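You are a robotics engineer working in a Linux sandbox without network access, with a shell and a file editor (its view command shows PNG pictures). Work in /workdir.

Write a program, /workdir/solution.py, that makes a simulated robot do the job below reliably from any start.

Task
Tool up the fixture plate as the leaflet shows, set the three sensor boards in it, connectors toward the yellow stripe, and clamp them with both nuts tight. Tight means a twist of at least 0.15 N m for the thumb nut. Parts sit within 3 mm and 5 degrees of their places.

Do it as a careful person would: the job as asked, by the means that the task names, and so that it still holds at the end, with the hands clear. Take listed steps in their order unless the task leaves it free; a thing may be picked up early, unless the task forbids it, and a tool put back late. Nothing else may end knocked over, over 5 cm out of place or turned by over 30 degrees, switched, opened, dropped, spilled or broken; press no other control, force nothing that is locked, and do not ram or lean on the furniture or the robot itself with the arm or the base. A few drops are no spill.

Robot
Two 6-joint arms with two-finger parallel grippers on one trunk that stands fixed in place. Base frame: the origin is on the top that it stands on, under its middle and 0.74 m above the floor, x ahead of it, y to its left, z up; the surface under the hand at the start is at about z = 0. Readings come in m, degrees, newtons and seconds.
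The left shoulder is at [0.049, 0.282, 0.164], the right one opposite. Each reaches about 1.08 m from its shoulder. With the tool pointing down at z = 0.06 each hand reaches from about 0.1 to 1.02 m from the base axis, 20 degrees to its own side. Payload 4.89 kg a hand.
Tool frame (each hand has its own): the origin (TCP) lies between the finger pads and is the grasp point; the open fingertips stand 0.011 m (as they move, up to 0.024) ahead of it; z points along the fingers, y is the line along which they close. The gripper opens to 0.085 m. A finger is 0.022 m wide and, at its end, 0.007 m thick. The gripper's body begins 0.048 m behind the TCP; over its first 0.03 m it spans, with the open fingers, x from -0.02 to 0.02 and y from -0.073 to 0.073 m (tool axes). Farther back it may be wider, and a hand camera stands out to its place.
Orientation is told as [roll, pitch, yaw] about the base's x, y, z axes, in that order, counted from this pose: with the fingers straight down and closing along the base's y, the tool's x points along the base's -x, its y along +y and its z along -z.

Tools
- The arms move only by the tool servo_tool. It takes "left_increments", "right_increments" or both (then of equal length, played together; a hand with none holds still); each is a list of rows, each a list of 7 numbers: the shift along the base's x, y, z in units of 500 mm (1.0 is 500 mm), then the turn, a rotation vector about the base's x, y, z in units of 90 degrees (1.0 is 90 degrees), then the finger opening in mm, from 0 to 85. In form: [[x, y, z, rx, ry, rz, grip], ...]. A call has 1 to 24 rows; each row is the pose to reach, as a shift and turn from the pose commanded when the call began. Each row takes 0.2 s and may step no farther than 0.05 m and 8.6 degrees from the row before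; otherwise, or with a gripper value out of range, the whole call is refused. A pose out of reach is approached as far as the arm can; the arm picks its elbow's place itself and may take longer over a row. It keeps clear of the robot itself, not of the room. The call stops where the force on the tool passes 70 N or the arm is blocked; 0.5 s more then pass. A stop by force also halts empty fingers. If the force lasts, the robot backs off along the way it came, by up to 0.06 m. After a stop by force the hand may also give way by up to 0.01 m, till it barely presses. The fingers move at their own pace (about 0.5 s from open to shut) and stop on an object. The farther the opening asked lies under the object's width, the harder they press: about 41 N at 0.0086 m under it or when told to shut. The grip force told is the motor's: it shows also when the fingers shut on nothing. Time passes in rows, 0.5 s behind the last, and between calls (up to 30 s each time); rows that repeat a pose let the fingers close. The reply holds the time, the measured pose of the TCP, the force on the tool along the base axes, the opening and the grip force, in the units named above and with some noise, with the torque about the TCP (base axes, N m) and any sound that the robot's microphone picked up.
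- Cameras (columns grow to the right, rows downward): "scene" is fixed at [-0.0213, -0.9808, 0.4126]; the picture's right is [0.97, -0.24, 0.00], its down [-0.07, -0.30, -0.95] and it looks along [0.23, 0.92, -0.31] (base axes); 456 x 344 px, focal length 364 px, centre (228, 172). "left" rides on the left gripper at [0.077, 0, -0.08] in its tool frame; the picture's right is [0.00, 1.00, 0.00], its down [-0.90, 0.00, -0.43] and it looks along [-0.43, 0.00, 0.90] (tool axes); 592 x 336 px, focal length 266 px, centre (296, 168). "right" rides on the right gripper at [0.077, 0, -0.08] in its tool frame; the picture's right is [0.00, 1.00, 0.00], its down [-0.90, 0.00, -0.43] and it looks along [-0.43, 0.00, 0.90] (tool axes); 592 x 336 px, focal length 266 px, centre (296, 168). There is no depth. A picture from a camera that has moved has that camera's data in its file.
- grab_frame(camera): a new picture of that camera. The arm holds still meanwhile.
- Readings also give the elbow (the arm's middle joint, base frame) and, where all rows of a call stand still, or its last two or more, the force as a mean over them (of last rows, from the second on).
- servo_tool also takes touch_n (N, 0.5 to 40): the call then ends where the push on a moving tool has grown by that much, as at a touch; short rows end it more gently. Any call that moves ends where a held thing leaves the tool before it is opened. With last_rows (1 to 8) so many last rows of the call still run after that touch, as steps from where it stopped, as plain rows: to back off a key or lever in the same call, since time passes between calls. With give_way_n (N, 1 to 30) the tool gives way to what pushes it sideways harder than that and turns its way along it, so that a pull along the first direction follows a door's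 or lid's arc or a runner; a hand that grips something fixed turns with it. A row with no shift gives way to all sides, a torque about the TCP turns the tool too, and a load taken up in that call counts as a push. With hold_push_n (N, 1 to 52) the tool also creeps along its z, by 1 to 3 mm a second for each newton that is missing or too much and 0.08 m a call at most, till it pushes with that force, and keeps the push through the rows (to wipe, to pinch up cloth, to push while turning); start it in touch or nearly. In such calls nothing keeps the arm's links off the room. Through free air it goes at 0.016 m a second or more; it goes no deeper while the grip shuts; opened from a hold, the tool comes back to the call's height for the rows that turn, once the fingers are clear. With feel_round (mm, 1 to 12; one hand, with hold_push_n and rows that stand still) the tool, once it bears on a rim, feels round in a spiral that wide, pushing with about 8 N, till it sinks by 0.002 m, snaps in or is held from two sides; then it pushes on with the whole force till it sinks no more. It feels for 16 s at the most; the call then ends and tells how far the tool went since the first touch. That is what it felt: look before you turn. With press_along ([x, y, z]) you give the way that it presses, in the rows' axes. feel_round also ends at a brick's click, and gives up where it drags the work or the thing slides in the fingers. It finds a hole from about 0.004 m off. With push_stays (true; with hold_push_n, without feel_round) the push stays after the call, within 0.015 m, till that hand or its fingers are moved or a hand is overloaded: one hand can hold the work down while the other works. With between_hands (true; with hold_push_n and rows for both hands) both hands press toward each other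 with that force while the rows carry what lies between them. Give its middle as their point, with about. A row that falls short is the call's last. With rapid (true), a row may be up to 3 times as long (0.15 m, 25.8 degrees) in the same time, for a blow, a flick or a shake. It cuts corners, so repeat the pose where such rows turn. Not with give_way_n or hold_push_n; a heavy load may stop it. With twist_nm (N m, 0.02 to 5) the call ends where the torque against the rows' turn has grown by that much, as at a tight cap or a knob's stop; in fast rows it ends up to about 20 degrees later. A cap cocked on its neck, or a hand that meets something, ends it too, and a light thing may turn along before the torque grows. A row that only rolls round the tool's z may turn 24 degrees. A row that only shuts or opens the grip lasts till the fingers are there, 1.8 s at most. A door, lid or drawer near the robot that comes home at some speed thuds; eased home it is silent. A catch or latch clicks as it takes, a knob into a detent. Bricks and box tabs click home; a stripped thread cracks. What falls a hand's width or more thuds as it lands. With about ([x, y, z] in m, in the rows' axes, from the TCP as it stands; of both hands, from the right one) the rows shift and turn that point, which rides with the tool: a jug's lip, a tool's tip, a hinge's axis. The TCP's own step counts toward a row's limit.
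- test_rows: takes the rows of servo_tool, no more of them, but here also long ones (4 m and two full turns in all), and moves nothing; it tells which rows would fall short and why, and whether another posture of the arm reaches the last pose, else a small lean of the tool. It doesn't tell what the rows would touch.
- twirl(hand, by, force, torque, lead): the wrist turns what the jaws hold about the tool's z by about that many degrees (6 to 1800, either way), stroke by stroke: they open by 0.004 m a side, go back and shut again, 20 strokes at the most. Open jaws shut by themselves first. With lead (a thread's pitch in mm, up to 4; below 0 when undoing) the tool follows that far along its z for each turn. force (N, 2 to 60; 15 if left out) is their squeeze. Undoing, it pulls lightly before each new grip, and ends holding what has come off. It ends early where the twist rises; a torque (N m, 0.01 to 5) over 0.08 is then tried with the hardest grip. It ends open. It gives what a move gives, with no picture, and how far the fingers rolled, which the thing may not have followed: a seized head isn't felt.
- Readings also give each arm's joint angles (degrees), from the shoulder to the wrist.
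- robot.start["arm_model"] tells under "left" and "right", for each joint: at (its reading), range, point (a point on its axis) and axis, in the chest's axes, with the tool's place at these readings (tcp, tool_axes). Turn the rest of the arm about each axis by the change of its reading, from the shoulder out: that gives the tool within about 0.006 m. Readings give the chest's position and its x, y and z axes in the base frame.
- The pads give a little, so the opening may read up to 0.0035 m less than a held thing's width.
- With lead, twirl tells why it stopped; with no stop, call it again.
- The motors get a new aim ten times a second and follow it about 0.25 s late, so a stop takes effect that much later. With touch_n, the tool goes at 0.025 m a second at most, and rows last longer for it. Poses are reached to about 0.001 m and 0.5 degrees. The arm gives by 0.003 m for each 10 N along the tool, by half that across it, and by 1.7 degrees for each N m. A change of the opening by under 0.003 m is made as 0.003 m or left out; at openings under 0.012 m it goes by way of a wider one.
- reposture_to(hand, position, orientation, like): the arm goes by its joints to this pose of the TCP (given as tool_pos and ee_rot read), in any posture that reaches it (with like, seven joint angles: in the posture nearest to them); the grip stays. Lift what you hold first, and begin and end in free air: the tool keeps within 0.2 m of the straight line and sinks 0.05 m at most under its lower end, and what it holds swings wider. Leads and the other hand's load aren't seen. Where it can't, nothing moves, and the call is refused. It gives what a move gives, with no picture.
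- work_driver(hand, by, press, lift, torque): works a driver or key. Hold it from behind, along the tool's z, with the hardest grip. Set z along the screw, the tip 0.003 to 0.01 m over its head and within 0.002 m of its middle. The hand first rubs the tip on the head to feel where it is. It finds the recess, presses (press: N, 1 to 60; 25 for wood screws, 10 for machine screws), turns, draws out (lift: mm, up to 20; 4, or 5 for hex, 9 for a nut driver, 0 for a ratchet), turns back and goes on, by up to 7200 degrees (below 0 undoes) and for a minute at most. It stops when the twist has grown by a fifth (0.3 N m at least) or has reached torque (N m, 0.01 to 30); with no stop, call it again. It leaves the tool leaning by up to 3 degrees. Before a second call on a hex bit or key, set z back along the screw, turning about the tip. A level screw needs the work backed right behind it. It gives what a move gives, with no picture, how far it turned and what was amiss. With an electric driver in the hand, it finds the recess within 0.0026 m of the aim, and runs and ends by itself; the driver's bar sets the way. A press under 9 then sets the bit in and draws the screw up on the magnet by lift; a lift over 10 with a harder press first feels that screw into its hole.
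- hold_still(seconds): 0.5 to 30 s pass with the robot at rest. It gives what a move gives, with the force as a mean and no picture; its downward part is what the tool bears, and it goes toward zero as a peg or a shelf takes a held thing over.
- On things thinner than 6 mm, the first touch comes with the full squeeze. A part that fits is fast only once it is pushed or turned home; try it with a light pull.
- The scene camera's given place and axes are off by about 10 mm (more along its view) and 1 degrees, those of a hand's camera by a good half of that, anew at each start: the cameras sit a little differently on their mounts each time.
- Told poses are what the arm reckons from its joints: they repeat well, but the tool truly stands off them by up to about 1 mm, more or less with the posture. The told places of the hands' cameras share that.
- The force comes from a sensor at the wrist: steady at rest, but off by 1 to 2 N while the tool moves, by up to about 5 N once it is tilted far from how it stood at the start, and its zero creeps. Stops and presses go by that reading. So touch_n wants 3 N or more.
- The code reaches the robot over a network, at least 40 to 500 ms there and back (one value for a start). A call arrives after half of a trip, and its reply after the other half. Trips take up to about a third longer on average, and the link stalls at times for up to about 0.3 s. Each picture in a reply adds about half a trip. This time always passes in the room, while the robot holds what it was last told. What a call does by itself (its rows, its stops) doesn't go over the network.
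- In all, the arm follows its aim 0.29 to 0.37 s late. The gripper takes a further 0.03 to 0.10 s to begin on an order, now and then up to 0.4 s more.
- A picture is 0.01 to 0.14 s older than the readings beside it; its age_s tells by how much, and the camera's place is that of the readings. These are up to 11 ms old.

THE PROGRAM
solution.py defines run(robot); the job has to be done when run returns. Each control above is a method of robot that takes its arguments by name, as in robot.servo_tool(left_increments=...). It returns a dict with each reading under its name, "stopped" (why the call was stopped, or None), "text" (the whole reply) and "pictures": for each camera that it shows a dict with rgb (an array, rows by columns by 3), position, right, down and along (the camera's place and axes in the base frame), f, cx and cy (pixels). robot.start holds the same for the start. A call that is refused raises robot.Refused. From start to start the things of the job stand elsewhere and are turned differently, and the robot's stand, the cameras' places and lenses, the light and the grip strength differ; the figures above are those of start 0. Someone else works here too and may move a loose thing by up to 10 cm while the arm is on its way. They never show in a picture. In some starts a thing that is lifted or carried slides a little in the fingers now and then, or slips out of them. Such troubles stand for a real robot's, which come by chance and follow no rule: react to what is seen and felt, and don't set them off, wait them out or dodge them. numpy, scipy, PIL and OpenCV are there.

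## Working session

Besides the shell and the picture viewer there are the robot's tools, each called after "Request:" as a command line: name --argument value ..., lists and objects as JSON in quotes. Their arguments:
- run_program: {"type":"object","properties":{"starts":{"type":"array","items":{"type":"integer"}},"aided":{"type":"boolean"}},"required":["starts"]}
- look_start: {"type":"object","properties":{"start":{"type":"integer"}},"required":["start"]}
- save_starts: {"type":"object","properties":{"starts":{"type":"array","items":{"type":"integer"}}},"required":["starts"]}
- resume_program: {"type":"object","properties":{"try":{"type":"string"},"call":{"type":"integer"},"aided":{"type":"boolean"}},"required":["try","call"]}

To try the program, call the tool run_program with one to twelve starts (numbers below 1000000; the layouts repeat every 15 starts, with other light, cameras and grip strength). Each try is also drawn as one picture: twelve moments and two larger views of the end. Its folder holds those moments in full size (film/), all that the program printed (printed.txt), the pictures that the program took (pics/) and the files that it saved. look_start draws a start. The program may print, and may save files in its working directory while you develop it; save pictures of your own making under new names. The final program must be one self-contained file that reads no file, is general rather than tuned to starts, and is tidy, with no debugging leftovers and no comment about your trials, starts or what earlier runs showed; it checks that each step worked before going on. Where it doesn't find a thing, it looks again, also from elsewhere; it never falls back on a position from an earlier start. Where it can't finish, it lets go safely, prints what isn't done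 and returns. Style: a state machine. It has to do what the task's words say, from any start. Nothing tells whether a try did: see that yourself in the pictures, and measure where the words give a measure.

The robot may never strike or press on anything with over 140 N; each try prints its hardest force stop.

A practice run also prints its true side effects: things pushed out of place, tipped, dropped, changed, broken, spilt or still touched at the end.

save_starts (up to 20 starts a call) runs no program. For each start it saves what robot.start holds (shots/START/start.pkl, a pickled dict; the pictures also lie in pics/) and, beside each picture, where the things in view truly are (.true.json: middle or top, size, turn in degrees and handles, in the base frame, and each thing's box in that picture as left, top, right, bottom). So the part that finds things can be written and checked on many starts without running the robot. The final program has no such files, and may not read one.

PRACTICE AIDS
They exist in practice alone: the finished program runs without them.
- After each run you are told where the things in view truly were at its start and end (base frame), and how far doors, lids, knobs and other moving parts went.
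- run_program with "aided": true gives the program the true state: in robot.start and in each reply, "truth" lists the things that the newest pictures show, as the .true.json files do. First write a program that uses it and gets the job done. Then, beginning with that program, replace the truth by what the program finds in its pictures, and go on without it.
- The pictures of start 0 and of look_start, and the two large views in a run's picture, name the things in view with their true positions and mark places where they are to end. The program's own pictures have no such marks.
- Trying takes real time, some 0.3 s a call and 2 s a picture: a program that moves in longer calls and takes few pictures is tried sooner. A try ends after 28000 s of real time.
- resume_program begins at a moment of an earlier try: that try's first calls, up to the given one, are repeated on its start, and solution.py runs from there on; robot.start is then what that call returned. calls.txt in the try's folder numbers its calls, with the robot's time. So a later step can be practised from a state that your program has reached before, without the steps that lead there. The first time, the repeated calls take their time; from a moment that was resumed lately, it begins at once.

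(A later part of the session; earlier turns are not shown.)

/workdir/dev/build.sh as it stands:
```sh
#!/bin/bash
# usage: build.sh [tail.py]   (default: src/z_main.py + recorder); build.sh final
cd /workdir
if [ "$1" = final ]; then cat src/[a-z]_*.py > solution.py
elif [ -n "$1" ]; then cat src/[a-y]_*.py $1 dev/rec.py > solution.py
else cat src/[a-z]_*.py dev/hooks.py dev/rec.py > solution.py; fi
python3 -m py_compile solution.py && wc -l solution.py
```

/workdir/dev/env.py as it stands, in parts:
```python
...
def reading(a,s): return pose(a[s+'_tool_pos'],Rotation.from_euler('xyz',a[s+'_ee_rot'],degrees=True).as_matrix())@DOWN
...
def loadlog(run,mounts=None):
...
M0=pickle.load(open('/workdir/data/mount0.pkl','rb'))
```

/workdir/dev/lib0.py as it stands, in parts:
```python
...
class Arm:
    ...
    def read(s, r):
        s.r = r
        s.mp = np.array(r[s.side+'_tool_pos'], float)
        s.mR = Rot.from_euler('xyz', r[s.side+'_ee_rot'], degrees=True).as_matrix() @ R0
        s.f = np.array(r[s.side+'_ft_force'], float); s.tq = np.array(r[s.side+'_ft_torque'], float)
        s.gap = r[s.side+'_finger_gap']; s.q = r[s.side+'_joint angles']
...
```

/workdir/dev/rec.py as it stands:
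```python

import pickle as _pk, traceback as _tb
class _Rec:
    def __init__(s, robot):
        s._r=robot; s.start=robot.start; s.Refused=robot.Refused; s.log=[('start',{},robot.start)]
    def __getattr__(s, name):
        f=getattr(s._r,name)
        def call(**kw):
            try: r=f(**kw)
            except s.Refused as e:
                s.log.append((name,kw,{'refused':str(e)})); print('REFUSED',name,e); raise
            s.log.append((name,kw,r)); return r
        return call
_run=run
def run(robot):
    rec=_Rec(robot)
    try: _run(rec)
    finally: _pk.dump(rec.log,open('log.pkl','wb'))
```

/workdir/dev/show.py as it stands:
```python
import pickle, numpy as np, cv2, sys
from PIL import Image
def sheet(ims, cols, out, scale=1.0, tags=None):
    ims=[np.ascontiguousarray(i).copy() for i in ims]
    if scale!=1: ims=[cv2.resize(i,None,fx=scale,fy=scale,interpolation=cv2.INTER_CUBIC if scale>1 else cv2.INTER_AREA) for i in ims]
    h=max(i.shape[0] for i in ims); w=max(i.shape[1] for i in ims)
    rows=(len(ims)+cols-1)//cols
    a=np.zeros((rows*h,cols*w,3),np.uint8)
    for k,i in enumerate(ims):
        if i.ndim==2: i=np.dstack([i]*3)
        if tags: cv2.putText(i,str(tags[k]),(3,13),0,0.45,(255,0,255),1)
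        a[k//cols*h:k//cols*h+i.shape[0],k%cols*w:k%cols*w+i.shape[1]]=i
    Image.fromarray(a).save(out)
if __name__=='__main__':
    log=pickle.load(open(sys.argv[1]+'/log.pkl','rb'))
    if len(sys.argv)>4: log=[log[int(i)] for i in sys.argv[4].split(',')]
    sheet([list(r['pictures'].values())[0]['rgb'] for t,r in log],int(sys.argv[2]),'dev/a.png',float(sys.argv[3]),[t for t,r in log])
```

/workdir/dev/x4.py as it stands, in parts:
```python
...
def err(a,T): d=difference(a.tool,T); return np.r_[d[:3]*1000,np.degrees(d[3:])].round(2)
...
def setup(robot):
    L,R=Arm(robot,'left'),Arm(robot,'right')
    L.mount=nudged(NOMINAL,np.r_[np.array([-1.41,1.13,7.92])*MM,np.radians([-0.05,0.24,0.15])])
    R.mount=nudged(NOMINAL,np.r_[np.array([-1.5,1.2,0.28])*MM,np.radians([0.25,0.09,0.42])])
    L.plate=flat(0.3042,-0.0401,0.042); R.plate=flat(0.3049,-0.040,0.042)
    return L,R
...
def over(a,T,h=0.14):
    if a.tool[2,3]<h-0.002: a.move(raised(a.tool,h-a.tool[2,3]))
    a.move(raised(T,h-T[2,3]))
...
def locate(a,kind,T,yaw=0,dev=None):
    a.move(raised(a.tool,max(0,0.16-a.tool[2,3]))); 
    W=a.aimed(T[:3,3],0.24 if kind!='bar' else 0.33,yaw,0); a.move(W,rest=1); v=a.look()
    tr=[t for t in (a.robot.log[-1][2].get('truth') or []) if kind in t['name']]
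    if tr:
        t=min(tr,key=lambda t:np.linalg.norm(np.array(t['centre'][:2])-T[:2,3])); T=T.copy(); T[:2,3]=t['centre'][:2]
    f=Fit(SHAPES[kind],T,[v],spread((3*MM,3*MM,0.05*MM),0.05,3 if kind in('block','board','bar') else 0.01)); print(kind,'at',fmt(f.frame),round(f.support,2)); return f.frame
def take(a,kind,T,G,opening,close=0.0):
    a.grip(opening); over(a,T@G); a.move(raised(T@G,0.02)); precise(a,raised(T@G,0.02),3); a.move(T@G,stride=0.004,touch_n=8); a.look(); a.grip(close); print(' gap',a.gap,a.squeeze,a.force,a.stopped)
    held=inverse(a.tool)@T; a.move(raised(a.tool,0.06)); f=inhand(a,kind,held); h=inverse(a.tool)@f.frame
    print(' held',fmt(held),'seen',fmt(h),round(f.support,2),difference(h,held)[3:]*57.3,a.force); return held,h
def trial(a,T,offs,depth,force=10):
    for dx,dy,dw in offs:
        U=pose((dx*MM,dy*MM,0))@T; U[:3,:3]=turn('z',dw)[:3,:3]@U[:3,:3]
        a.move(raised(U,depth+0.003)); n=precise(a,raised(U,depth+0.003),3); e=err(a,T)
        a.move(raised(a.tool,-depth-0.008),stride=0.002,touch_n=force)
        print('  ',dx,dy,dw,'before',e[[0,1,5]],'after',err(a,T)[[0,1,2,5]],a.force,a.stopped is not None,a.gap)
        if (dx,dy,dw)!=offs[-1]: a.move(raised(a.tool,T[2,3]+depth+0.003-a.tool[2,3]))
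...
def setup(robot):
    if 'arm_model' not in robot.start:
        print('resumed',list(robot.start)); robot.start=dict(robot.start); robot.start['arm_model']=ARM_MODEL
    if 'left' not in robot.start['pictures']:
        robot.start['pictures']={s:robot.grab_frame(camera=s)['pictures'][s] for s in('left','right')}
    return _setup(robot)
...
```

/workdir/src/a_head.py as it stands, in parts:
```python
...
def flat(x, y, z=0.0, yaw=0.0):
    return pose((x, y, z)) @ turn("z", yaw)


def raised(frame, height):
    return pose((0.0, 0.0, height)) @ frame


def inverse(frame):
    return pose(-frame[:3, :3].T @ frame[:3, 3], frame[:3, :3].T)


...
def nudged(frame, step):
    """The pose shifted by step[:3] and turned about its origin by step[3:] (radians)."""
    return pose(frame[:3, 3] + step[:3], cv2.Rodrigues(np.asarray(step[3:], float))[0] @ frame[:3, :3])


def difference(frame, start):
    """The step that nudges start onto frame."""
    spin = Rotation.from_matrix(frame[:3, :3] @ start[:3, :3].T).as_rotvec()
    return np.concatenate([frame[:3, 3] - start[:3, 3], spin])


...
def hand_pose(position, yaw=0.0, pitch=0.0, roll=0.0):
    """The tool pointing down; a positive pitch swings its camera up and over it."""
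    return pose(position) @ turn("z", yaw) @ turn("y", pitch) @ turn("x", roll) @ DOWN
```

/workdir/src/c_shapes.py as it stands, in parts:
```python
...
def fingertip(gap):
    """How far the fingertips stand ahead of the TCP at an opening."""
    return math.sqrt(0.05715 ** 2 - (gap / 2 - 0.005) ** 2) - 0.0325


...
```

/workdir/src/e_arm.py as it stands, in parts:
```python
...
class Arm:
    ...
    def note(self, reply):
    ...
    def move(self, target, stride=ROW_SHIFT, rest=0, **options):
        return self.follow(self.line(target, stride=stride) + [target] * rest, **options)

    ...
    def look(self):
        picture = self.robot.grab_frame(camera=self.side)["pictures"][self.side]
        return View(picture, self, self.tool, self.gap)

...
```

Request:
resume_program --try "014_start0" --call 490 --aided true

```text
start 0: the program crashed; ended at 754 s after 14 calls; force stops 0; side effects: none; picture: runs/015_start0/film.png
truly, at the start (base frame, m): stop block middle [0.369, 0.203, 0.011], turned 153.0 degrees; sensor board middle [0.287, 0.456, 0.006], turned -47.0 degrees; support pin middle [0.37, -0.32, 0.012], turned 98.0 degrees; stop block middle [0.54, 0.203, 0.011], turned 36.0 degrees; stop block middle [0.452, 0.247, 0.011], turned 107.0 degrees; support pin middle [0.441, -0.493, 0.012], turned 16.0 degrees; stop block middle [0.356, 0.31, 0.011], turned 25.0 degrees; stop block middle [0.46, 0.388, 0.011], turned -97.0 degrees; sensor board middle [0.479, 0.054, 0.006], turned -29.0 degrees; hold-down bar middle [0.369, -0.235, 0.008], turned 3.0 degrees; spacer sleeve middle [0.431, -0.393, 0.01], turned 115.0 degrees; spacer sleeve middle [0.45, -0.156, 0.01], turned 66.0 degrees; thumb nut middle [0.347, -0.382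, 0.01], turned -109.0 degrees; thumb nut middle [0.408, -0.064, 0.01], turned 159.0 degrees; leaflet middle [0.639, -0.078, 0.133], turned -89.0 degrees; black antistatic tote middle [0.61, 0.39, 0.028], turned -90.0 degrees
truly, at the end (base frame, m): stop block middle [0.258, -0.04, 0.053], turned -90.0 degrees; sensor board middle [0.287, 0.456, 0.006], turned -47.0 degrees; stop block middle [0.54, 0.203, 0.011], turned 36.0 degrees; stop block middle [0.352, -0.04, 0.053], turned 90.0 degrees; support pin middle [0.441, -0.493, 0.012], turned 16.0 degrees; stop block middle [0.356, 0.31, 0.011], turned 25.0 degrees; stop block middle [0.46, 0.388, 0.011], turned -97.0 degrees; sensor board middle [0.305, -0.04, 0.062], turned -90.0 degrees; hold-down bar middle [0.369, -0.235, 0.008], turned 3.0 degrees; spacer sleeve middle [0.305, -0.178, 0.052], turned 114.0 degrees; spacer sleeve middle [0.305, 0.098, 0.052], turned 67.0 degrees; thumb nut middle [0.347, -0.382, 0.01], turned -109.0 degrees; thumb nut middle [0.408, -0.064, 0.01], turned 159.0 degrees; pin holder middle [0.255, -0.385, 0.008], turned -90.0 degrees; leaflet middle [0.639, -0.078, 0.133], turned -89.0 degrees; price list book middle [0.61, -0.46, 0.008], turned -84.0 degrees
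bar at (369.6 -235.2 -0.0 | yaw 92.84 tilt 0.01) 0.78
REFUSED servo_tool row 1 steps farther than a row can; nothing moved
Traceback (most recent call last):
  File "solution.py", line 795, in run
    try: _run(rec)
         ~~~~^^^^^
  File "solution.py", line 773, in run
    held,h=take(a,'bar',T,hand_pose((0,-0.045,0.004+fingertip(0.022)),90),0.030)
           ~~~~^^^^^^^^^^^^^^^^^^^^^^^^^^^^^^^^^^^^^^^^^^^^^^^^^^^^^^^^^^^^^^^^^
  File "solution.py", line 751, in take
    a.grip(opening); over(a,T@G); a.move(raised(T@G,0.02)); precise(a,raised(T@G,0.02),3); a.move(T@G,stride=0.004,touch_n=8); a.look(); a.grip(close); print(' gap',a.gap,a.squeeze,a.force,a.stopped)
                                                                                           ~~~~~~^^^^^^^^^^^^^^^^^^^^^^^^^^^^
  File "solution.py", line 698, in move
    return self.follow(self.line(target, stride=stride) + [target] * rest, **options)
           ~~~~~~~~~~~^^^^^^^^^^^^^^^^^^^^^^^^^^^^^^^^^^^^^^^^^^^^^^^^^^^^^^^^^^^^^^^
  File "solution.py", line 685, in follow
    self.note(self.robot.servo_tool(**self.rows(targets[first:first + self.ROWS]), **options))
              ~~~~~~~~~~~~~~~~~~~~~^^^^^^^^^^^^^^^^^^^^^^^^^^^^^^^^^^^^^^^^^^^^^^^^^^^^^^^^^^
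  File "solution.py", line 787, in call
    try: r=f(**kw)
           ~^^^^^^
Refused: row 1 steps farther than a row can; nothing moved
```

```bash
cd /workdir && sed -i 's/fingertip(0.022)),90),0.030/fingertip(0.022)),-90),0.030/' dev/x4.py && dev/build.sh dev/x4.py
```

```text
796 solution.py
```

Request:
resume_program --try "014_start0" --call 490 --aided true

```text
start 0: the program ran to its end; ended at 844 s after 73 calls; force stops 0; side effects: none; picture: runs/016_start0/film.png
truly, at the start (base frame, m): stop block middle [0.369, 0.203, 0.011], turned 153.0 degrees; sensor board middle [0.287, 0.456, 0.006], turned -47.0 degrees; support pin middle [0.37, -0.32, 0.012], turned 98.0 degrees; stop block middle [0.54, 0.203, 0.011], turned 36.0 degrees; stop block middle [0.452, 0.247, 0.011], turned 107.0 degrees; support pin middle [0.441, -0.493, 0.012], turned 16.0 degrees; stop block middle [0.356, 0.31, 0.011], turned 25.0 degrees; stop block middle [0.46, 0.388, 0.011], turned -97.0 degrees; sensor board middle [0.479, 0.054, 0.006], turned -29.0 degrees; hold-down bar middle [0.369, -0.235, 0.008], turned 3.0 degrees; spacer sleeve middle [0.431, -0.393, 0.01], turned 115.0 degrees; spacer sleeve middle [0.45, -0.156, 0.01], turned 66.0 degrees; thumb nut middle [0.347, -0.382, 0.01], turned -109.0 degrees; thumb nut middle [0.408, -0.064, 0.01], turned 159.0 degrees; leaflet middle [0.639, -0.078, 0.133], turned -89.0 degrees; black antistatic tote middle [0.61, 0.39, 0.028], turned -90.0 degrees
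truly, at the end (base frame, m): support pin middle [0.06, -0.296, 0.012], turned -142.0 degrees; stop block middle [0.116, 0.295, 0.011], turned -84.0 degrees; stop block middle [0.258, -0.04, 0.053], turned -90.0 degrees; sensor board middle [0.287, 0.456, 0.006], turned -47.0 degrees; stop block middle [0.54, 0.203, 0.011], turned 36.0 degrees; stop block middle [0.352, -0.04, 0.053], turned 90.0 degrees; sensor board middle [0.178, 0.077, 0.006], turned -159.0 degrees; support pin middle [0.441, -0.493, 0.012], turned 16.0 degrees; stop block middle [0.356, 0.31, 0.011], turned 25.0 degrees; stop block middle [0.46, 0.388, 0.011], turned -97.0 degrees; sensor board middle [0.305, -0.04, 0.062], turned -90.0 degrees; hold-down bar middle [0.305, -0.04, 0.066], turned -90.0 degrees; spacer sleeve middle [0.305, -0.178, 0.052], turned 114.0 degrees; spacer sleeve middle [0.305, 0.098, 0.052], turned 67.0 degrees; thumb nut middle [0.347, -0.382, 0.01], turned -109.0 degrees; thumb nut middle [0.408, -0.064, 0.01], turned 159.0 degrees
bar at (369.3 -235.1 -0.0 | yaw 92.84 tilt 0.01) 0.78
 gap 0.022 40.9 [-3.8 -1.7  4.7] None
 held (45.0 -0.0 27.7 | yaw 72.26 tilt 179.39) seen (42.8 0.2 28.0 | yaw 71.31 tilt 179.45) 0.61 [-0.01 -0.06 -0.11] [ 0.4 -1.3 -2.3]
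[ 0.4 -1.3 -2.3] [ 0.19 -0.02  0.01]
[ 0.  -1.3 -2.3] [0.1  0.02 0.02]
   1 0 0 before [1.18 0.05 0.14] after [ 0.48  0.05 -4.81  0.14] [-0.2 -1.1 -2. ] False 0.022
   -1 0 0 before [-0.52 -0.05  0.14] after [-0.22 -0.35 -5.21  0.14] [ 0.4 -0.9 -1.8] False 0.022
   0 1 0 before [0.18 0.95 0.14] after [ 0.18  0.65 -3.41  0.14] [-0.5 -1.5 -1.5] True 0.022
   0 -1 0 before [ 0.38 -1.35  0.24] after [ 0.18 -0.65 -4.71  0.14] [-0.7 -1.  -1.1] False 0.022
   0 0 0.4 before [-0.22  1.15  0.24] after [ 0.18  0.35 -5.11  0.14] [-0.1 -1.5 -1. ] False 0.022
   0 0 -0.4 before [-0.72 -0.75 -0.75] after [-0.52 -0.65 -4.41 -0.45] [ 0.2 -0.8 -1.6] False 0.022
   0 0 0 before [-0.02  0.45  0.14] after [ 0.28 -0.15 -5.01  0.14] [ 0.1 -0.6 -1.2] False 0.022
[ 0.01  0.   -0.01]
[ 0.28  0.05 -0.01  0.21  0.09  0.04] [-1.6 -4.4  4.8]
```

```bash
cd /workdir && cat > dev/t3.py <<'E'
exec(open('/workdir/dev/env.py').read())
log,arms,V=loadlog('016',M0)
print(len(V),[v.call for v in V])
log,arms,W=loadlog('014',M0)
sheet([V[i].rgb for i in (2,3,4,5,6,7,9)]+[W[i].rgb for i in (-4,-3,-2,-1)],3,'dev/a.png',1.1)
E
python3 dev/t3.py; tail -1 runs/016_start0/calls.txt
cat dev/xc.py - > dev/x4.py <<'E'
def run(robot):
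    L,R=setup(robot)
    a=R; P=a.plate
    T=locate(a,'nut',flat(0.347,-0.382))
    held,h=take(a,'nut',T,hand_pose((0,0,0.009+fingertip(0.026)),0),0.040); print('nut gap',a.gap); h[1,3]=0
    U=P@flat(0,-0.138,0.031,0)@inverse(h); over(a,U,0.17)
    offs=[(1,0,0),(-1,0,0),(0,1,0),(0,-1,0),(2,0,0),(-2,0,0),(0,2,0),(0,-2,0),(3,0,0),(0,0,0)]
    trial(a,U,offs,0.010,6); a.look()
    for k in range(4):
        r=a.note(robot.twirl(hand='right',by=720 if k<2 else 1800,force=15,torque=0.25,lead=1.0)); print({k:v for k,v in r.items() if k.startswith('right') or k in('stopped','time_s') or 'left' not in k and k not in('text','truth','pictures') and 'chest' not in k}); print(err(a,U)); a.opening=a.gap; a.look()
        print([t for t in robot.log[-1][2]['truth'] if 'nut' in t['name']])
    a.move(raised(a.tool,0.08)); a.look()
E
dev/build.sh dev/x4.py
```

```text
10 [1, 2, 5, 10, 13, 20, 23, 26, 69, 73]
563 844.1 s grab_frame
798 solution.py
```

View /workdir/dev/a.png

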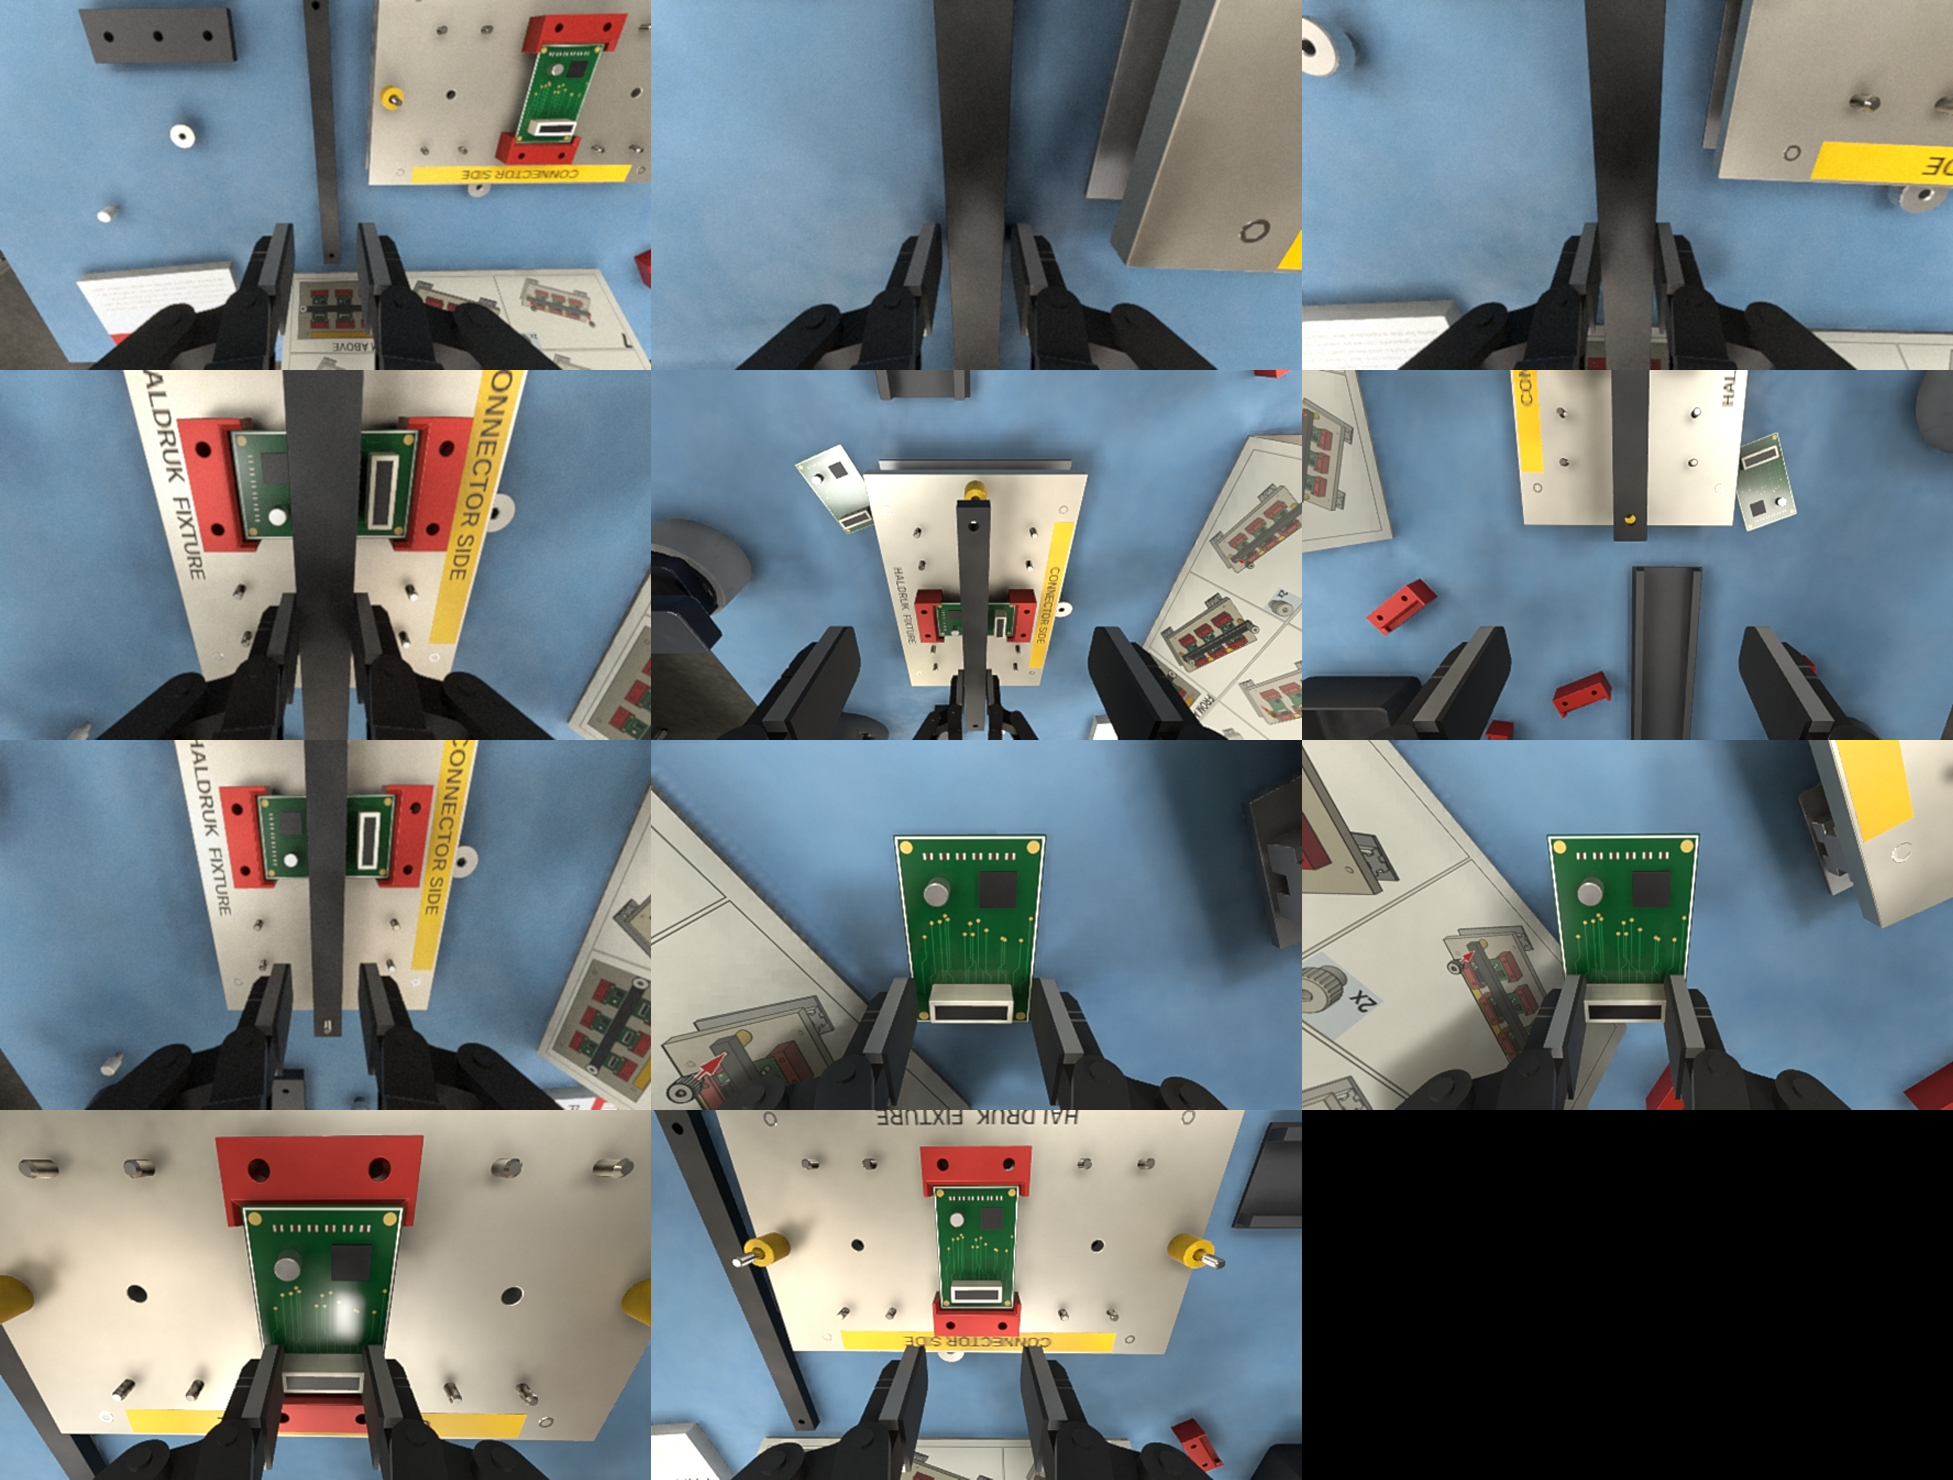

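Request:
resume_program --try "016_start0" --call 562 --aided true

```text
start 0: the program ran to its end; ended at 1120 s after 82 calls; force stops 0; side effects: none; picture: runs/017_start0/film.png
truly, at the start (base frame, m): stop block middle [0.369, 0.203, 0.011], turned 153.0 degrees; sensor board middle [0.287, 0.456, 0.006], turned -47.0 degrees; support pin middle [0.37, -0.32, 0.012], turned 98.0 degrees; stop block middle [0.54, 0.203, 0.011], turned 36.0 degrees; stop block middle [0.452, 0.247, 0.011], turned 107.0 degrees; support pin middle [0.441, -0.493, 0.012], turned 16.0 degrees; stop block middle [0.356, 0.31, 0.011], turned 25.0 degrees; stop block middle [0.46, 0.388, 0.011], turned -97.0 degrees; sensor board middle [0.479, 0.054, 0.006], turned -29.0 degrees; hold-down bar middle [0.369, -0.235, 0.008], turned 3.0 degrees; spacer sleeve middle [0.431, -0.393, 0.01], turned 115.0 degrees; spacer sleeve middle [0.45, -0.156, 0.01], turned 66.0 degrees; thumb nut middle [0.347, -0.382, 0.01], turned -109.0 degrees; thumb nut middle [0.408, -0.064, 0.01], turned 159.0 degrees; leaflet middle [0.639, -0.078, 0.133], turned -89.0 degrees; black antistatic tote middle [0.61, 0.39, 0.028], turned -90.0 degrees
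truly, at the end (base frame, m): stop block middle [0.258, -0.04, 0.053], turned -90.0 degrees; sensor board middle [0.287, 0.456, 0.006], turned -47.0 degrees; stop block middle [0.54, 0.203, 0.011], turned 36.0 degrees; stop block middle [0.352, -0.04, 0.053], turned 90.0 degrees; sensor board middle [0.178, 0.077, 0.006], turned -159.0 degrees; support pin middle [0.441, -0.493, 0.012], turned 16.0 degrees; stop block middle [0.356, 0.31, 0.011], turned 25.0 degrees; stop block middle [0.46, 0.388, 0.011], turned -97.0 degrees; sensor board middle [0.305, -0.04, 0.062], turned -90.0 degrees; hold-down bar middle [0.305, -0.04, 0.066], turned -90.0 degrees; spacer sleeve middle [0.305, -0.178, 0.052], turned 114.0 degrees; thumb nut middle [0.305, -0.177, 0.083], turned -139.0 degrees; thumb nut middle [0.408, -0.064, 0.01], turned 159.0 degrees; pin holder middle [0.255, -0.385, 0.008], turned -90.0 degrees; leaflet middle [0.639, -0.078, 0.133], turned -89.0 degrees; board rest middle [0.265, 0.28, 0.009], turned -90.0 degrees
': 'thumb nut', 'centre': [0.305, -0.177, 0.087], 'size': [0.026, 0.026, 0.02], 'yaw': -104.0, 'tilt': 0, 'foot_top_z': [0.077, 0.097]}, {'name': 'thumb nut', 'centre': [0.408, -0.064, 0.01], 'size': [0.026, 0.026, 0.02], 'yaw': 159.0, 'tilt': 0, 'foot_top_z': [0.0, 0.02]}]
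{'stopped': None, 'time_s': 1043.2, 'right_tool_pos': [0.305, -0.1773, 0.1095], 'right_ee_rot': [0.9, 0.7, 1.3], 'right_ft_force': [-0.2, -1.8, 0.0], 'right_mean force': [-0.13, -1.66, -0.09], 'right_ft_torque': [0.27, -0.02, 0.01], 'right_finger_gap': 0.0384, 'right_grasp_force': 0.0, 'right_joint angles': [21.1, -14.2, 0.0, 139.0, 124.4, 88.9, 19.8], 'right_elbow': [-0.0399, -0.4509, 0.5759], 'fingers rolled': 720.0, 'strokes': 6}
[1.27 0.75 2.73 0.82 0.7  0.71]
[{'name': 'thumb nut', 'centre': [0.305, -0.177, 0.085], 'size': [0.026, 0.026, 0.02], 'yaw': -104.0, 'tilt': 0, 'foot_top_z': [0.075, 0.095]}]
{'stopped': 'the twist at the wrist rose to the torque asked for', 'time_s': 1105.1, 'right_tool_pos': [0.3051, -0.1773, 0.1078], 'right_ee_rot': [1.0, 0.5, 29.7], 'right_ft_force': [-0.3, -1.3, -0.9], 'right_mean force': [-0.21, -1.11, -0.83], 'right_ft_torque': [0.18, -0.04, 0.01], 'right_finger_gap': 0.0384, 'right_grasp_force': 0.1, 'right_joint angles': [21.2, -13.8, 0.0, 139.0, 124.5, 89.1, -8.5], 'right_elbow': [-0.0371, -0.4499, 0.577], 'fingers rolled': 741.0, 'strokes': 7}
[ 1.37  0.75  1.03  0.78  0.72 29.11]
[{'name': 'thumb nut', 'centre': [0.305, -0.177, 0.083], 'size': [0.026, 0.026, 0.02], 'yaw': -135.0, 'tilt': 0, 'foot_top_z': [0.073, 0.093]}, {'name': 'thumb nut', 'centre': [0.408, -0.064, 0.01], 'size': [0.026, 0.026, 0.02], 'yaw': 159.0, 'tilt': 0, 'foot_top_z': [0.0, 0.02]}]
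{'stopped': 'the twist at the wrist rose to the torque asked for', 'time_s': 1117.5, 'right_tool_pos': [0.3052, -0.1772, 0.1079], 'right_ee_rot': [0.7, 0.5, 26.9], 'right_ft_force': [0.0, -1.0, -0.1], 'right_mean force': [-0.01, -0.94, -0.07], 'right_ft_torque': [0.13, 0.02, 0.01], 'right_finger_gap': 0.0384, 'right_grasp_force': 0.1, 'right_joint angles': [21.4, -13.8, 0.0, 138.9, 124.6, 89.3, -5.5], 'right_elbow': [-0.0371, -0.4499, 0.577], 'fingers rolled': 0.0, 'strokes': 2}
[ 1.47  0.85  1.13  0.5   0.63 26.31]
[{'name': 'thumb nut', 'centre': [0.305, -0.177, 0.083], 'size': [0.026, 0.026, 0.02], 'yaw': -139.0, 'tilt': 0, 'foot_top_z': [0.073, 0.093]}, {'name': 'thumb nut', 'centre': [0.408, -0.064, 0.01], 'size': [0.026, 0.026, 0.02], 'yaw': 159.0, 'tilt': 0, 'foot_top_z': [0.0, 0.02]}]
```

```bash
cd /workdir && head -18 runs/017_start0/printed.txt | cut -c1-700; cat > dev/t3.py <<'E'
exec(open('/workdir/dev/env.py').read())
log,arms,V=loadlog('017',M0)
print(len(V),[v.call for v in V])
sheet([v.rgb for v in V[3:]],3,'dev/a.png',1.1)
for n,kw,r in log:
    if n=='twirl': print([l for l in r['text'].split('\n') if not l.startswith(('left','right_','chest'))])
E
python3 dev/t3.py; tail -1 runs/017_start0/calls.txt
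```

```text
nut at (346.7 -381.7 -0.0 | yaw 0.00 tilt 0.00) 0.75
 gap 0.0252 41.5 [ 0.2 -0.9  0.1] None
 held (-0.4 -0.4 33.6 | yaw 179.26 tilt 179.90) seen (-1.2 -0.1 33.8 | yaw 161.03 tilt 179.93) 0.43 [-0.03 -0.01  0.68] [-0.4 -0.2 -0.4]
nut gap 0.0252
   1 0 0 before [ 0.47 -0.05  0.22] after [0.47 1.15 5.93 0.22] [0.7 2.5 0.3] True 0.0252
   -1 0 0 before [-1.43  0.05 -0.08] after [-0.53  0.95  6.63 -0.08] [1.2 2.  0.4] True 0.0252
   0 1 0 before [ 0.17  0.85 -0.08] after [-0.13  0.95  6.63 -0.08] [-0.6 -1.4  0.2] True 0.0252
   0 -1 0 before [ 0.17 -1.35 -0.08] after [-0.23  0.75  7.03  0.01] [-1.6  3.2  0.8] True 0.0252
   2 0 0 before [ 2.17 -0.15 -0.18] after [ 2.17  0.25  8.03 -0.18] [ 0.2 -1.5  0.5] True 0.0252
   -2 0 0 before [-2.23 -0.75  0.21] after [-2.03 -0.65  8.13  0.12] [ 0.1 -1.1  0.8] True 0.0252
   0 2 0 before [0.17 2.25 0.12] after [-0.13  1.15  7.33  0.12] [ 0.  -1.4  1. ] True 0.0252
   0 -2 0 before [-0.13 -2.45  0.12] after [ 0.47 -2.05  8.43  0.12] [ 0.5 -0.9  0.8] True 0.0252
   3 0 0 before [ 2.57 -0.05  0.12] after [2.97 0.05 8.13 0.12] [-0.4 -1.3  0.4] True 0.0252
   0 0 0 before [ 0.27 -0.85 -0.38] after [-0.03  0.85  8.03 -0.29] [-3.1  4.3 -3.1] True 0.0252
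{'stopped': None, 'time_s': 990.4, 'right_tool_pos': [0.305, -0.177, 0.112], 'right_ee_rot': [0.1, 0.4, 0.6], 'right_ft_force': [0.2, -1.5, -0.2], 'right_mean force': [0.34, -1.52, -0.28], 'right_ft_torque': [0.22, 0.03, 0.01], 'right_finger_gap': 0.038, 'right_grasp_force': 0.0, 'right_joint angles': [21.7, -14.3, 0.0, 138.6, 124.1, 89.8, 21.1], 'right_elbow': [-0.0401, -0.452, 0.576], 'fingers rolled': 720.0, 'strokes': 6}
[1.27 1.05 5.23 0.03 0.39 0.02]
[{'name': 'thumb nut', 'centre': [0.305, -0.177, 0.087], 'size': [0.026, 0.026, 0.02], 'yaw': -104.0, 'tilt': 0, 'foot_top_z': [0.077, 0.097]}, {'name': 'thumb nut', 'centre': [0.408, -0.064, 0.01], 'size': [0.026, 0.026, 0.02], 'yaw': 159.0, 'tilt': 0, 'foot_top_z': [0.0, 0.02]}]
{'stopped': None, 'time_s': 1043.2, 'right_tool_pos': [0.305, -0.1773, 0.1095], 'right_ee_rot': [0.9, 0.7, 1.3], 'right_ft_force': [-0.2, -1.8, 0.0], 'right_mean force': [-0.13, -1.66, -0.09], 'right_ft_torque': [0.27, -0.02, 0.01], 'right_finger_gap': 0.0384, 'right_grasp_force': 0.0, 'right_joint angles': [21.1, -14.2, 0.0, 139.0, 124.4, 88.9, 19.8], 'right_elbow': [-0.0399, -0.4509, 0.5759], 'fingers rolled': 720.0, 'strokes': 6}
11 [1, 2, 5, 12, 15, 72, 74, 76, 78, 80, 82]
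['time_s: 990.4', 'fingers rolled: 720.0', 'strokes: 6']
['time_s: 1043.2', 'fingers rolled: 720.0', 'strokes: 6']
['time_s: 1105.1', 'fingers rolled: 741.0', 'strokes: 7', 'stopped: the twist at the wrist rose to the torque asked for']
['time_s: 1117.5', 'fingers rolled: 0.0', 'strokes: 2', 'stopped: the twist at the wrist rose to the torque asked for']
644 1119.6 s grab_frame
```

View /workdir/dev/a.png

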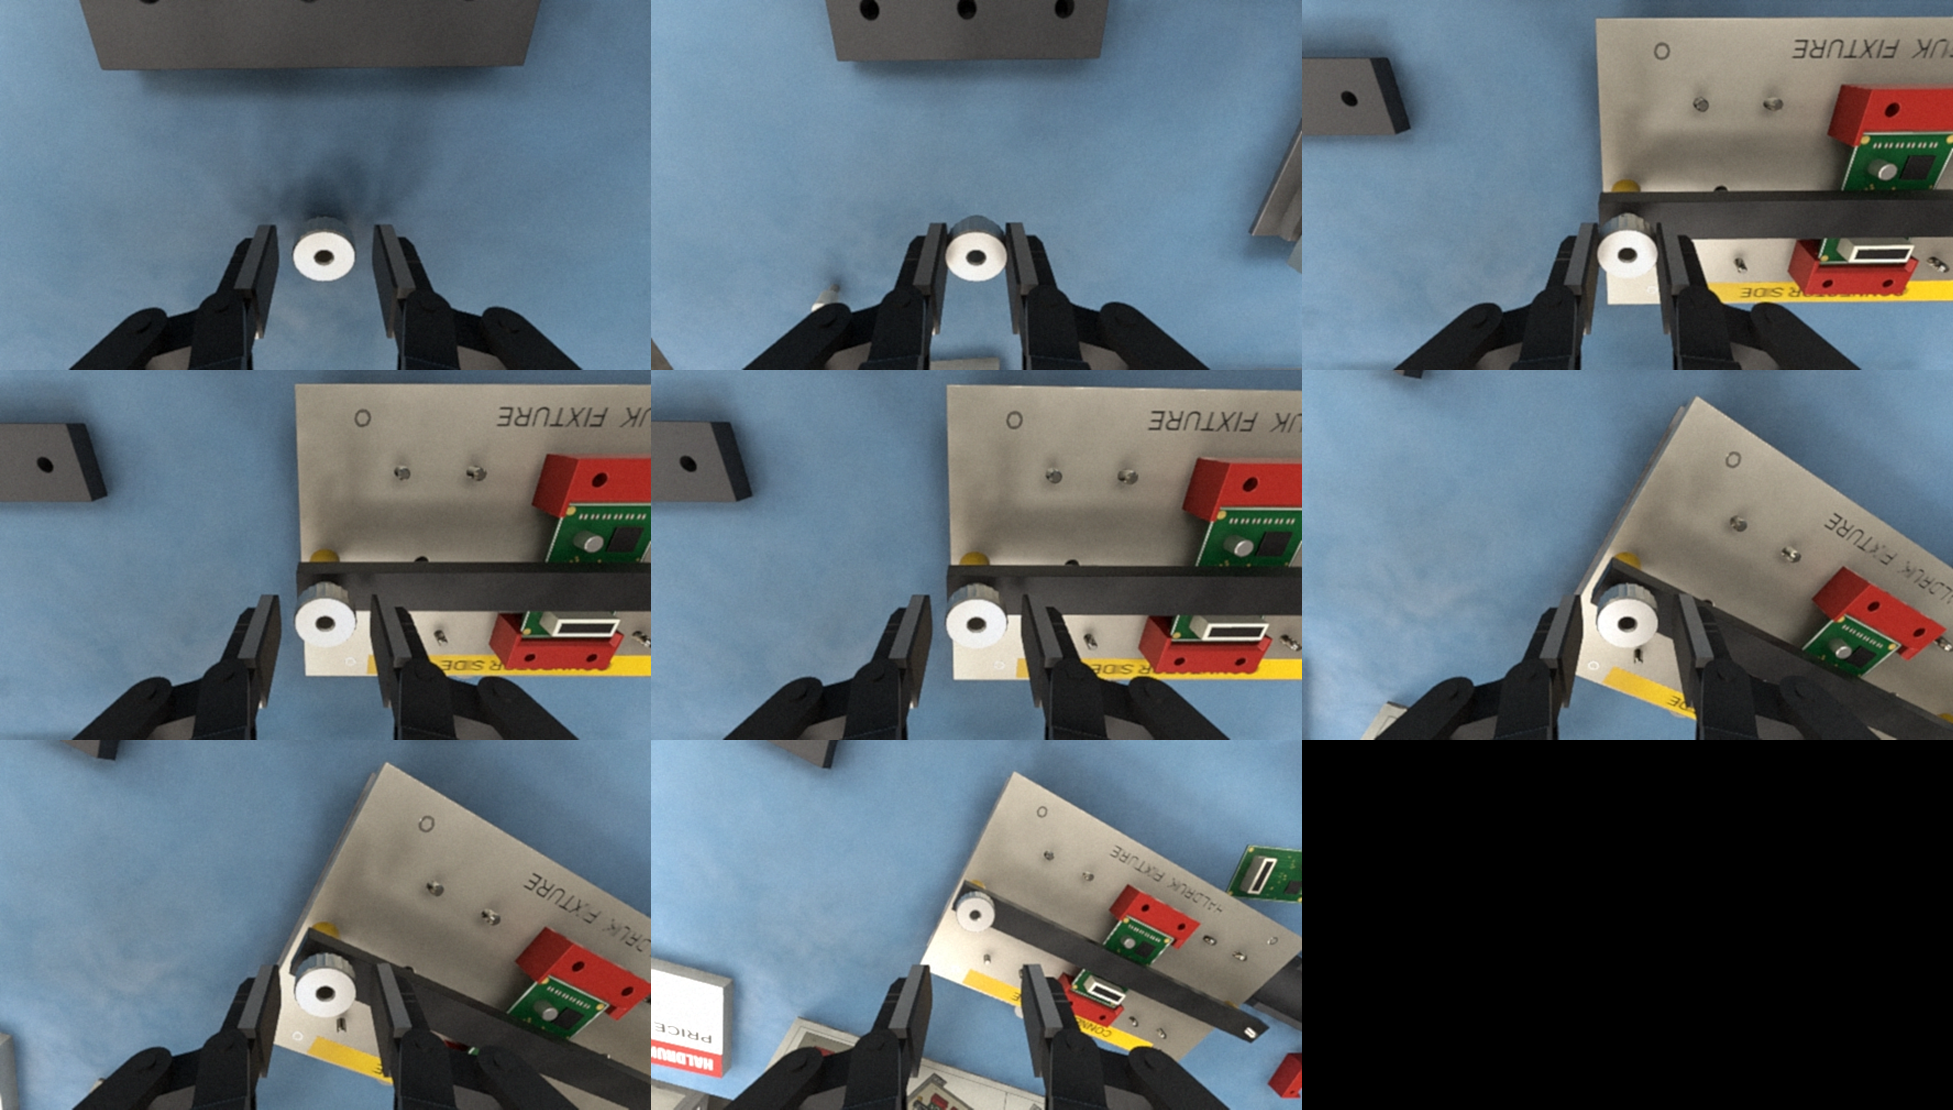

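```bash
cd /workdir && sed -i 's/^STUDS = .*/STUDS = (-0.137, 0.137)/' src/c_shapes.py
cat > dev/t3.py <<'E'
exec(open('/workdir/dev/env.py').read())
log,arms,V=loadlog('010',M0)
C={s:reading(log[0][2],s) for s in arms}
for i,(n,kw,r) in enumerate(log):
    if n!='servo_tool': continue
    if r['stopped']: break
    for s in arms:
        if s+'_increments' in kw:
            row=np.array(kw[s+'_increments'][-1][:6])*([.5]*3+[np.pi/2]*3); C[s]=nudged(C[s],row); d=difference(reading(r,s),C[s]); print(i,s,len(kw[s+'_increments']),(row[:3]*1000).round(1),(d[:3]*1000).round(1),np.degrees(d[3:]).round(2),r[s+'_joint angles'])
E
python3 dev/t3.py
```

```text
1 left 2 [-50.   0.  54.] [-0.1  0.2 -0.3] [-0.1 -0.   0.1] [5.3, -10.9, 0.0, 92.1, 81.2, 89.9, 5.4]
2 left 8 [-102.8  301.1  -99.7] [-0.1 -0.  -0.3] [-0.4 -0.1  0.1] [-49.2, -28.6, 0.0, 117.8, 89.1, 89.8, -49.2]
3 right 2 [-50.    0.   34.7] [-0.3 -0.7 -0.6] [ 0.  -0.1  0. ] [16.7, 0.1, 0.0, 82.3, 82.4, 90.0, 16.7]
4 right 10 [-140.2 -398.5  -99.4] [ 0.  -0.1  0.2] [ 0.2 -0.2 -0. ] [-49.2, -28.7, 0.0, 117.8, 89.0, 89.8, -49.2]
5 left 15 [   6.9 -590.4  -60.2] [-0.2 -0.4 -0.3] [ 0.32 -0.    0.09] [37.7, 14.2, 0.0, 87.6, 85.3, 78.4, 36.0]
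7 left 5 [-64.2   0.4 -51.6] [-0.1  0.2 -0. ] [-0.05 -0.1  -0.01] [49.9, 4.2, 0.0, 110.6, 118.4, 93.7, 49.5]
9 left 11 [10.7  5.8 19.2] [0.4 0.3 0.4] [-0.01  0.05 -0.01] [46.7, 4.2, 0.0, 106.4, 110.6, 90.1, -33.2]
11 left 10 [-31.3 -24.   -4.5] [-0.6  0.4  0.3] [-0.07 -0.16 -0.04] [58.3, 7.2, 0.0, 105.3, 113.1, 105.1, -91.9]
13 left 10 [ 44.  -45.7  -8.9] [ 0.3 -0.1 -0.3] [-0.07 -0.15  0.13] [54.9, 27.2, 0.0, 75.9, 80.4, 100.2, -22.8]
15 left 20 [-3.1 85.4 12.1] [ 0.1 -0.1 -0.2] [-0.13 -0.06 -0.2 ] [39.9, -0.1, 0.0, 112.7, 116.2, 80.4, 109.8]
17 left 13 [ 36.8 568.8  93.7] [-0.3 -0.  -0.5] [-0.17  0.   -0.02] [-49.3, -28.8, 0.0, 118.0, 89.3, 89.9, -49.1]
18 right 13 [  6.  508.4 -58.4] [-0.1  0.2 -0.2] [-0.09  0.1   0.14] [30.6, 5.9, 0.0, 96.9, 85.0, 80.2, 29.0]
20 right 5 [-65.2  -0.3 -51.6] [ 0.1 -0.4  0.6] [ 0.36 -0.   -0.07] [42.8, -6.4, 0.0, 120.6, 118.3, 93.1, 42.8]
22 right 12 [13.6 -6.  18.8] [-0.4 -0.1  0.4] [0.21 0.01 0.1 ] [39.3, -6.0, 0.0, 116.2, 110.5, 90.1, -40.9]
24 right 10 [-30.1  26.3  -3.5] [ 0.  -0.   0.3] [-0.06  0.04 -0.02] [52.7, -2.9, 0.0, 115.8, 114.8, 105.0, -97.4]
26 right 10 [42.6 43.9 -8.7] [ 0.2  0.  -0.1] [-0.18  0.1  -0.13] [50.5, 17.5, 0.0, 89.6, 84.9, 102.1, -27.1]
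28 right 20 [ -5.8 -83.9  11.7] [ 0.3  0.3 -0.2] [-0.1  -0.04 -0.09] [31.7, -9.7, 0.0, 120.4, 112.7, 80.5, 101.8]
30 right 9 [ -6.6  60.6 -88.6] [ 0.1 -0.  -0.2] [-0.08 -0.   -0.09] [43.7, 6.2, 0.0, 118.7, 124.8, 90.0, 43.7]
31 right 1 [0.2 0.3 0. ] [-0.1 -0.4 -0.2] [-0.08  0.1  -0.19] [43.7, 6.2, 0.0, 118.7, 124.8, 89.9, 43.8]
32 right 1 [0.2 0.4 0. ] [ 0.1 -0.  -0.3] [-0.08  0.2  -0.29] [43.7, 6.3, 0.0, 118.6, 124.8, 89.9, 43.8]
33 right 1 [-0.2 -0.4  0.1] [ 0.4  0.4 -0.3] [-0.18 -0.2   0.11] [44.0, 6.3, 0.0, 118.7, 125.1, 90.4, 43.6]
34 right 1 [ -0.3  -0.4 -20. ] [ 0.1  0.1 -0.1] [-0.18 -0.1   0.01] [43.7, 8.0, 0.0, 120.2, 128.1, 89.9, 43.8]
35 right 1 [ 0.3  0.3 -0.2] [-0.3 -0.3  0.2] [-0.18 -0.   -0.09] [43.7, 8.0, 0.0, 120.2, 128.1, 89.9, 43.8]
36 right 1 [ 0.4  0.4 -0.3] [-0.5  0.2  0.5] [-0.18  0.1  -0.19] [43.8, 8.1, 0.0, 120.1, 128.1, 89.9, 43.8]
37 right 1 [ 0.2 -0.5 -0.3] [ 0.4  0.4 -0.3] [-0.18  0.2  -0.29] [43.7, 8.2, 0.0, 120.1, 128.3, 89.9, 43.7]
38 right 1 [-0.9 -0.2 -9.2] [ 0.3 -0.   0.1] [ 0.02 -0.1   0.01] [43.7, 8.9, 0.0, 121.2, 130.4, 90.0, 43.5]
39 right 1 [ 0.1  0.4 -0.4] [ 0.3 -0.5  0.6] [ 0.22 -0.3   0.21] [43.7, 8.9, 0.0, 121.2, 130.3, 90.0, 43.5]
40 right 1 [ 0.   0.5 -0.5] [ 0.7  0.1 -0.2] [ 0.02  0.1  -0.09] [43.7, 9.3, 0.0, 120.6, 129.5, 89.9, 44.0]
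41 right 1 [-0.4 -0.6  0.8] [-0.2 -0.3  0. ] [-0.28 -0.    0.11] [44.0, 9.0, 0.0, 120.8, 129.7, 90.3, 43.7]
42 right 1 [ 1.9  1.4 -0.2] [0.5 0.1 0.3] [ 0.02 -0.2  -0.09] [43.7, 9.1, 0.0, 120.8, 130.3, 90.0, 44.0]
43 right 1 [-0.7 -0.4 -0.3] [ 0.1 -0.1 -0.2] [ 0.02 -0.    0.01] [43.7, 9.3, 0.0, 120.7, 129.8, 89.9, 43.6]
44 right 1 [0.4 0.2 0.5] [-0.3 -0.3  0.3] [0.02 0.2  0.11] [43.7, 9.2, 0.0, 120.6, 129.7, 89.9, 43.6]
45 right 1 [ 0.4  0.2 -0.5] [ 0.4 -0.1  0.2] [-0.08 -0.1   0.21] [43.9, 9.3, 0.0, 120.7, 130.1, 90.3, 43.8]
46 right 12 [-146.7 -151.2   30.1] [ 0.2  0.3 -0.3] [ 0.   -0.18 -0.19] [42.2, -26.8, 0.0, 144.4, 117.6, 90.2, -47.4]
47 right 1 [ 0.2 -0.4  0.5] [ 0.1 -0.   0.2] [-0.2  -0.28 -0.09] [42.1, -27.0, 0.0, 144.3, 117.2, 90.2, -47.9]
48 right 1 [ 0.1  0.3 -0.5] [-0.1 -0.4  0.3] [0.1  0.02 0.01] [41.5, -27.4, 0.0, 144.6, 117.3, 89.6, -48.6]
49 right 1 [ 0.2  0.4 -0.1] [0.1 0.3 0.5] [-0.1  -0.08  0.11] [42.3, -26.7, 0.0, 144.3, 117.5, 90.2, -47.8]
50 right 1 [0. 0. 0.] [-0.1  0.3  0.4] [-0.1  -0.08  0.11] [42.3, -26.7, 0.0, 144.3, 117.5, 90.2, -47.8]
51 right 3 [   0.    -0.7 -104.5] [-1.  -0.2  1.3] [-0.1  -0.48  0.11] [42.3, -8.7, 0.0, 155.0, 146.6, 90.3, -47.8]
52 right 1 [ 0.9  0.5 -0.9] [-2.  -0.1  1. ] [ 0.3  -0.78  0.11] [42.0, -8.5, 0.0, 155.2, 147.2, 89.9, -48.0]
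53 right 1 [ 1.  -0.1  0.3] [-2.8 -0.5  1.1] [ 0.2  -0.88  0.21] [42.1, -8.4, 0.0, 154.8, 146.4, 90.1, -48.0]
54 right 1 [ 0.8  0.4 -0.2] [-3.4 -0.8  1.5] [ 0.   -0.88  0.31] [42.1, -8.4, 0.0, 154.8, 146.3, 90.2, -47.9]
```

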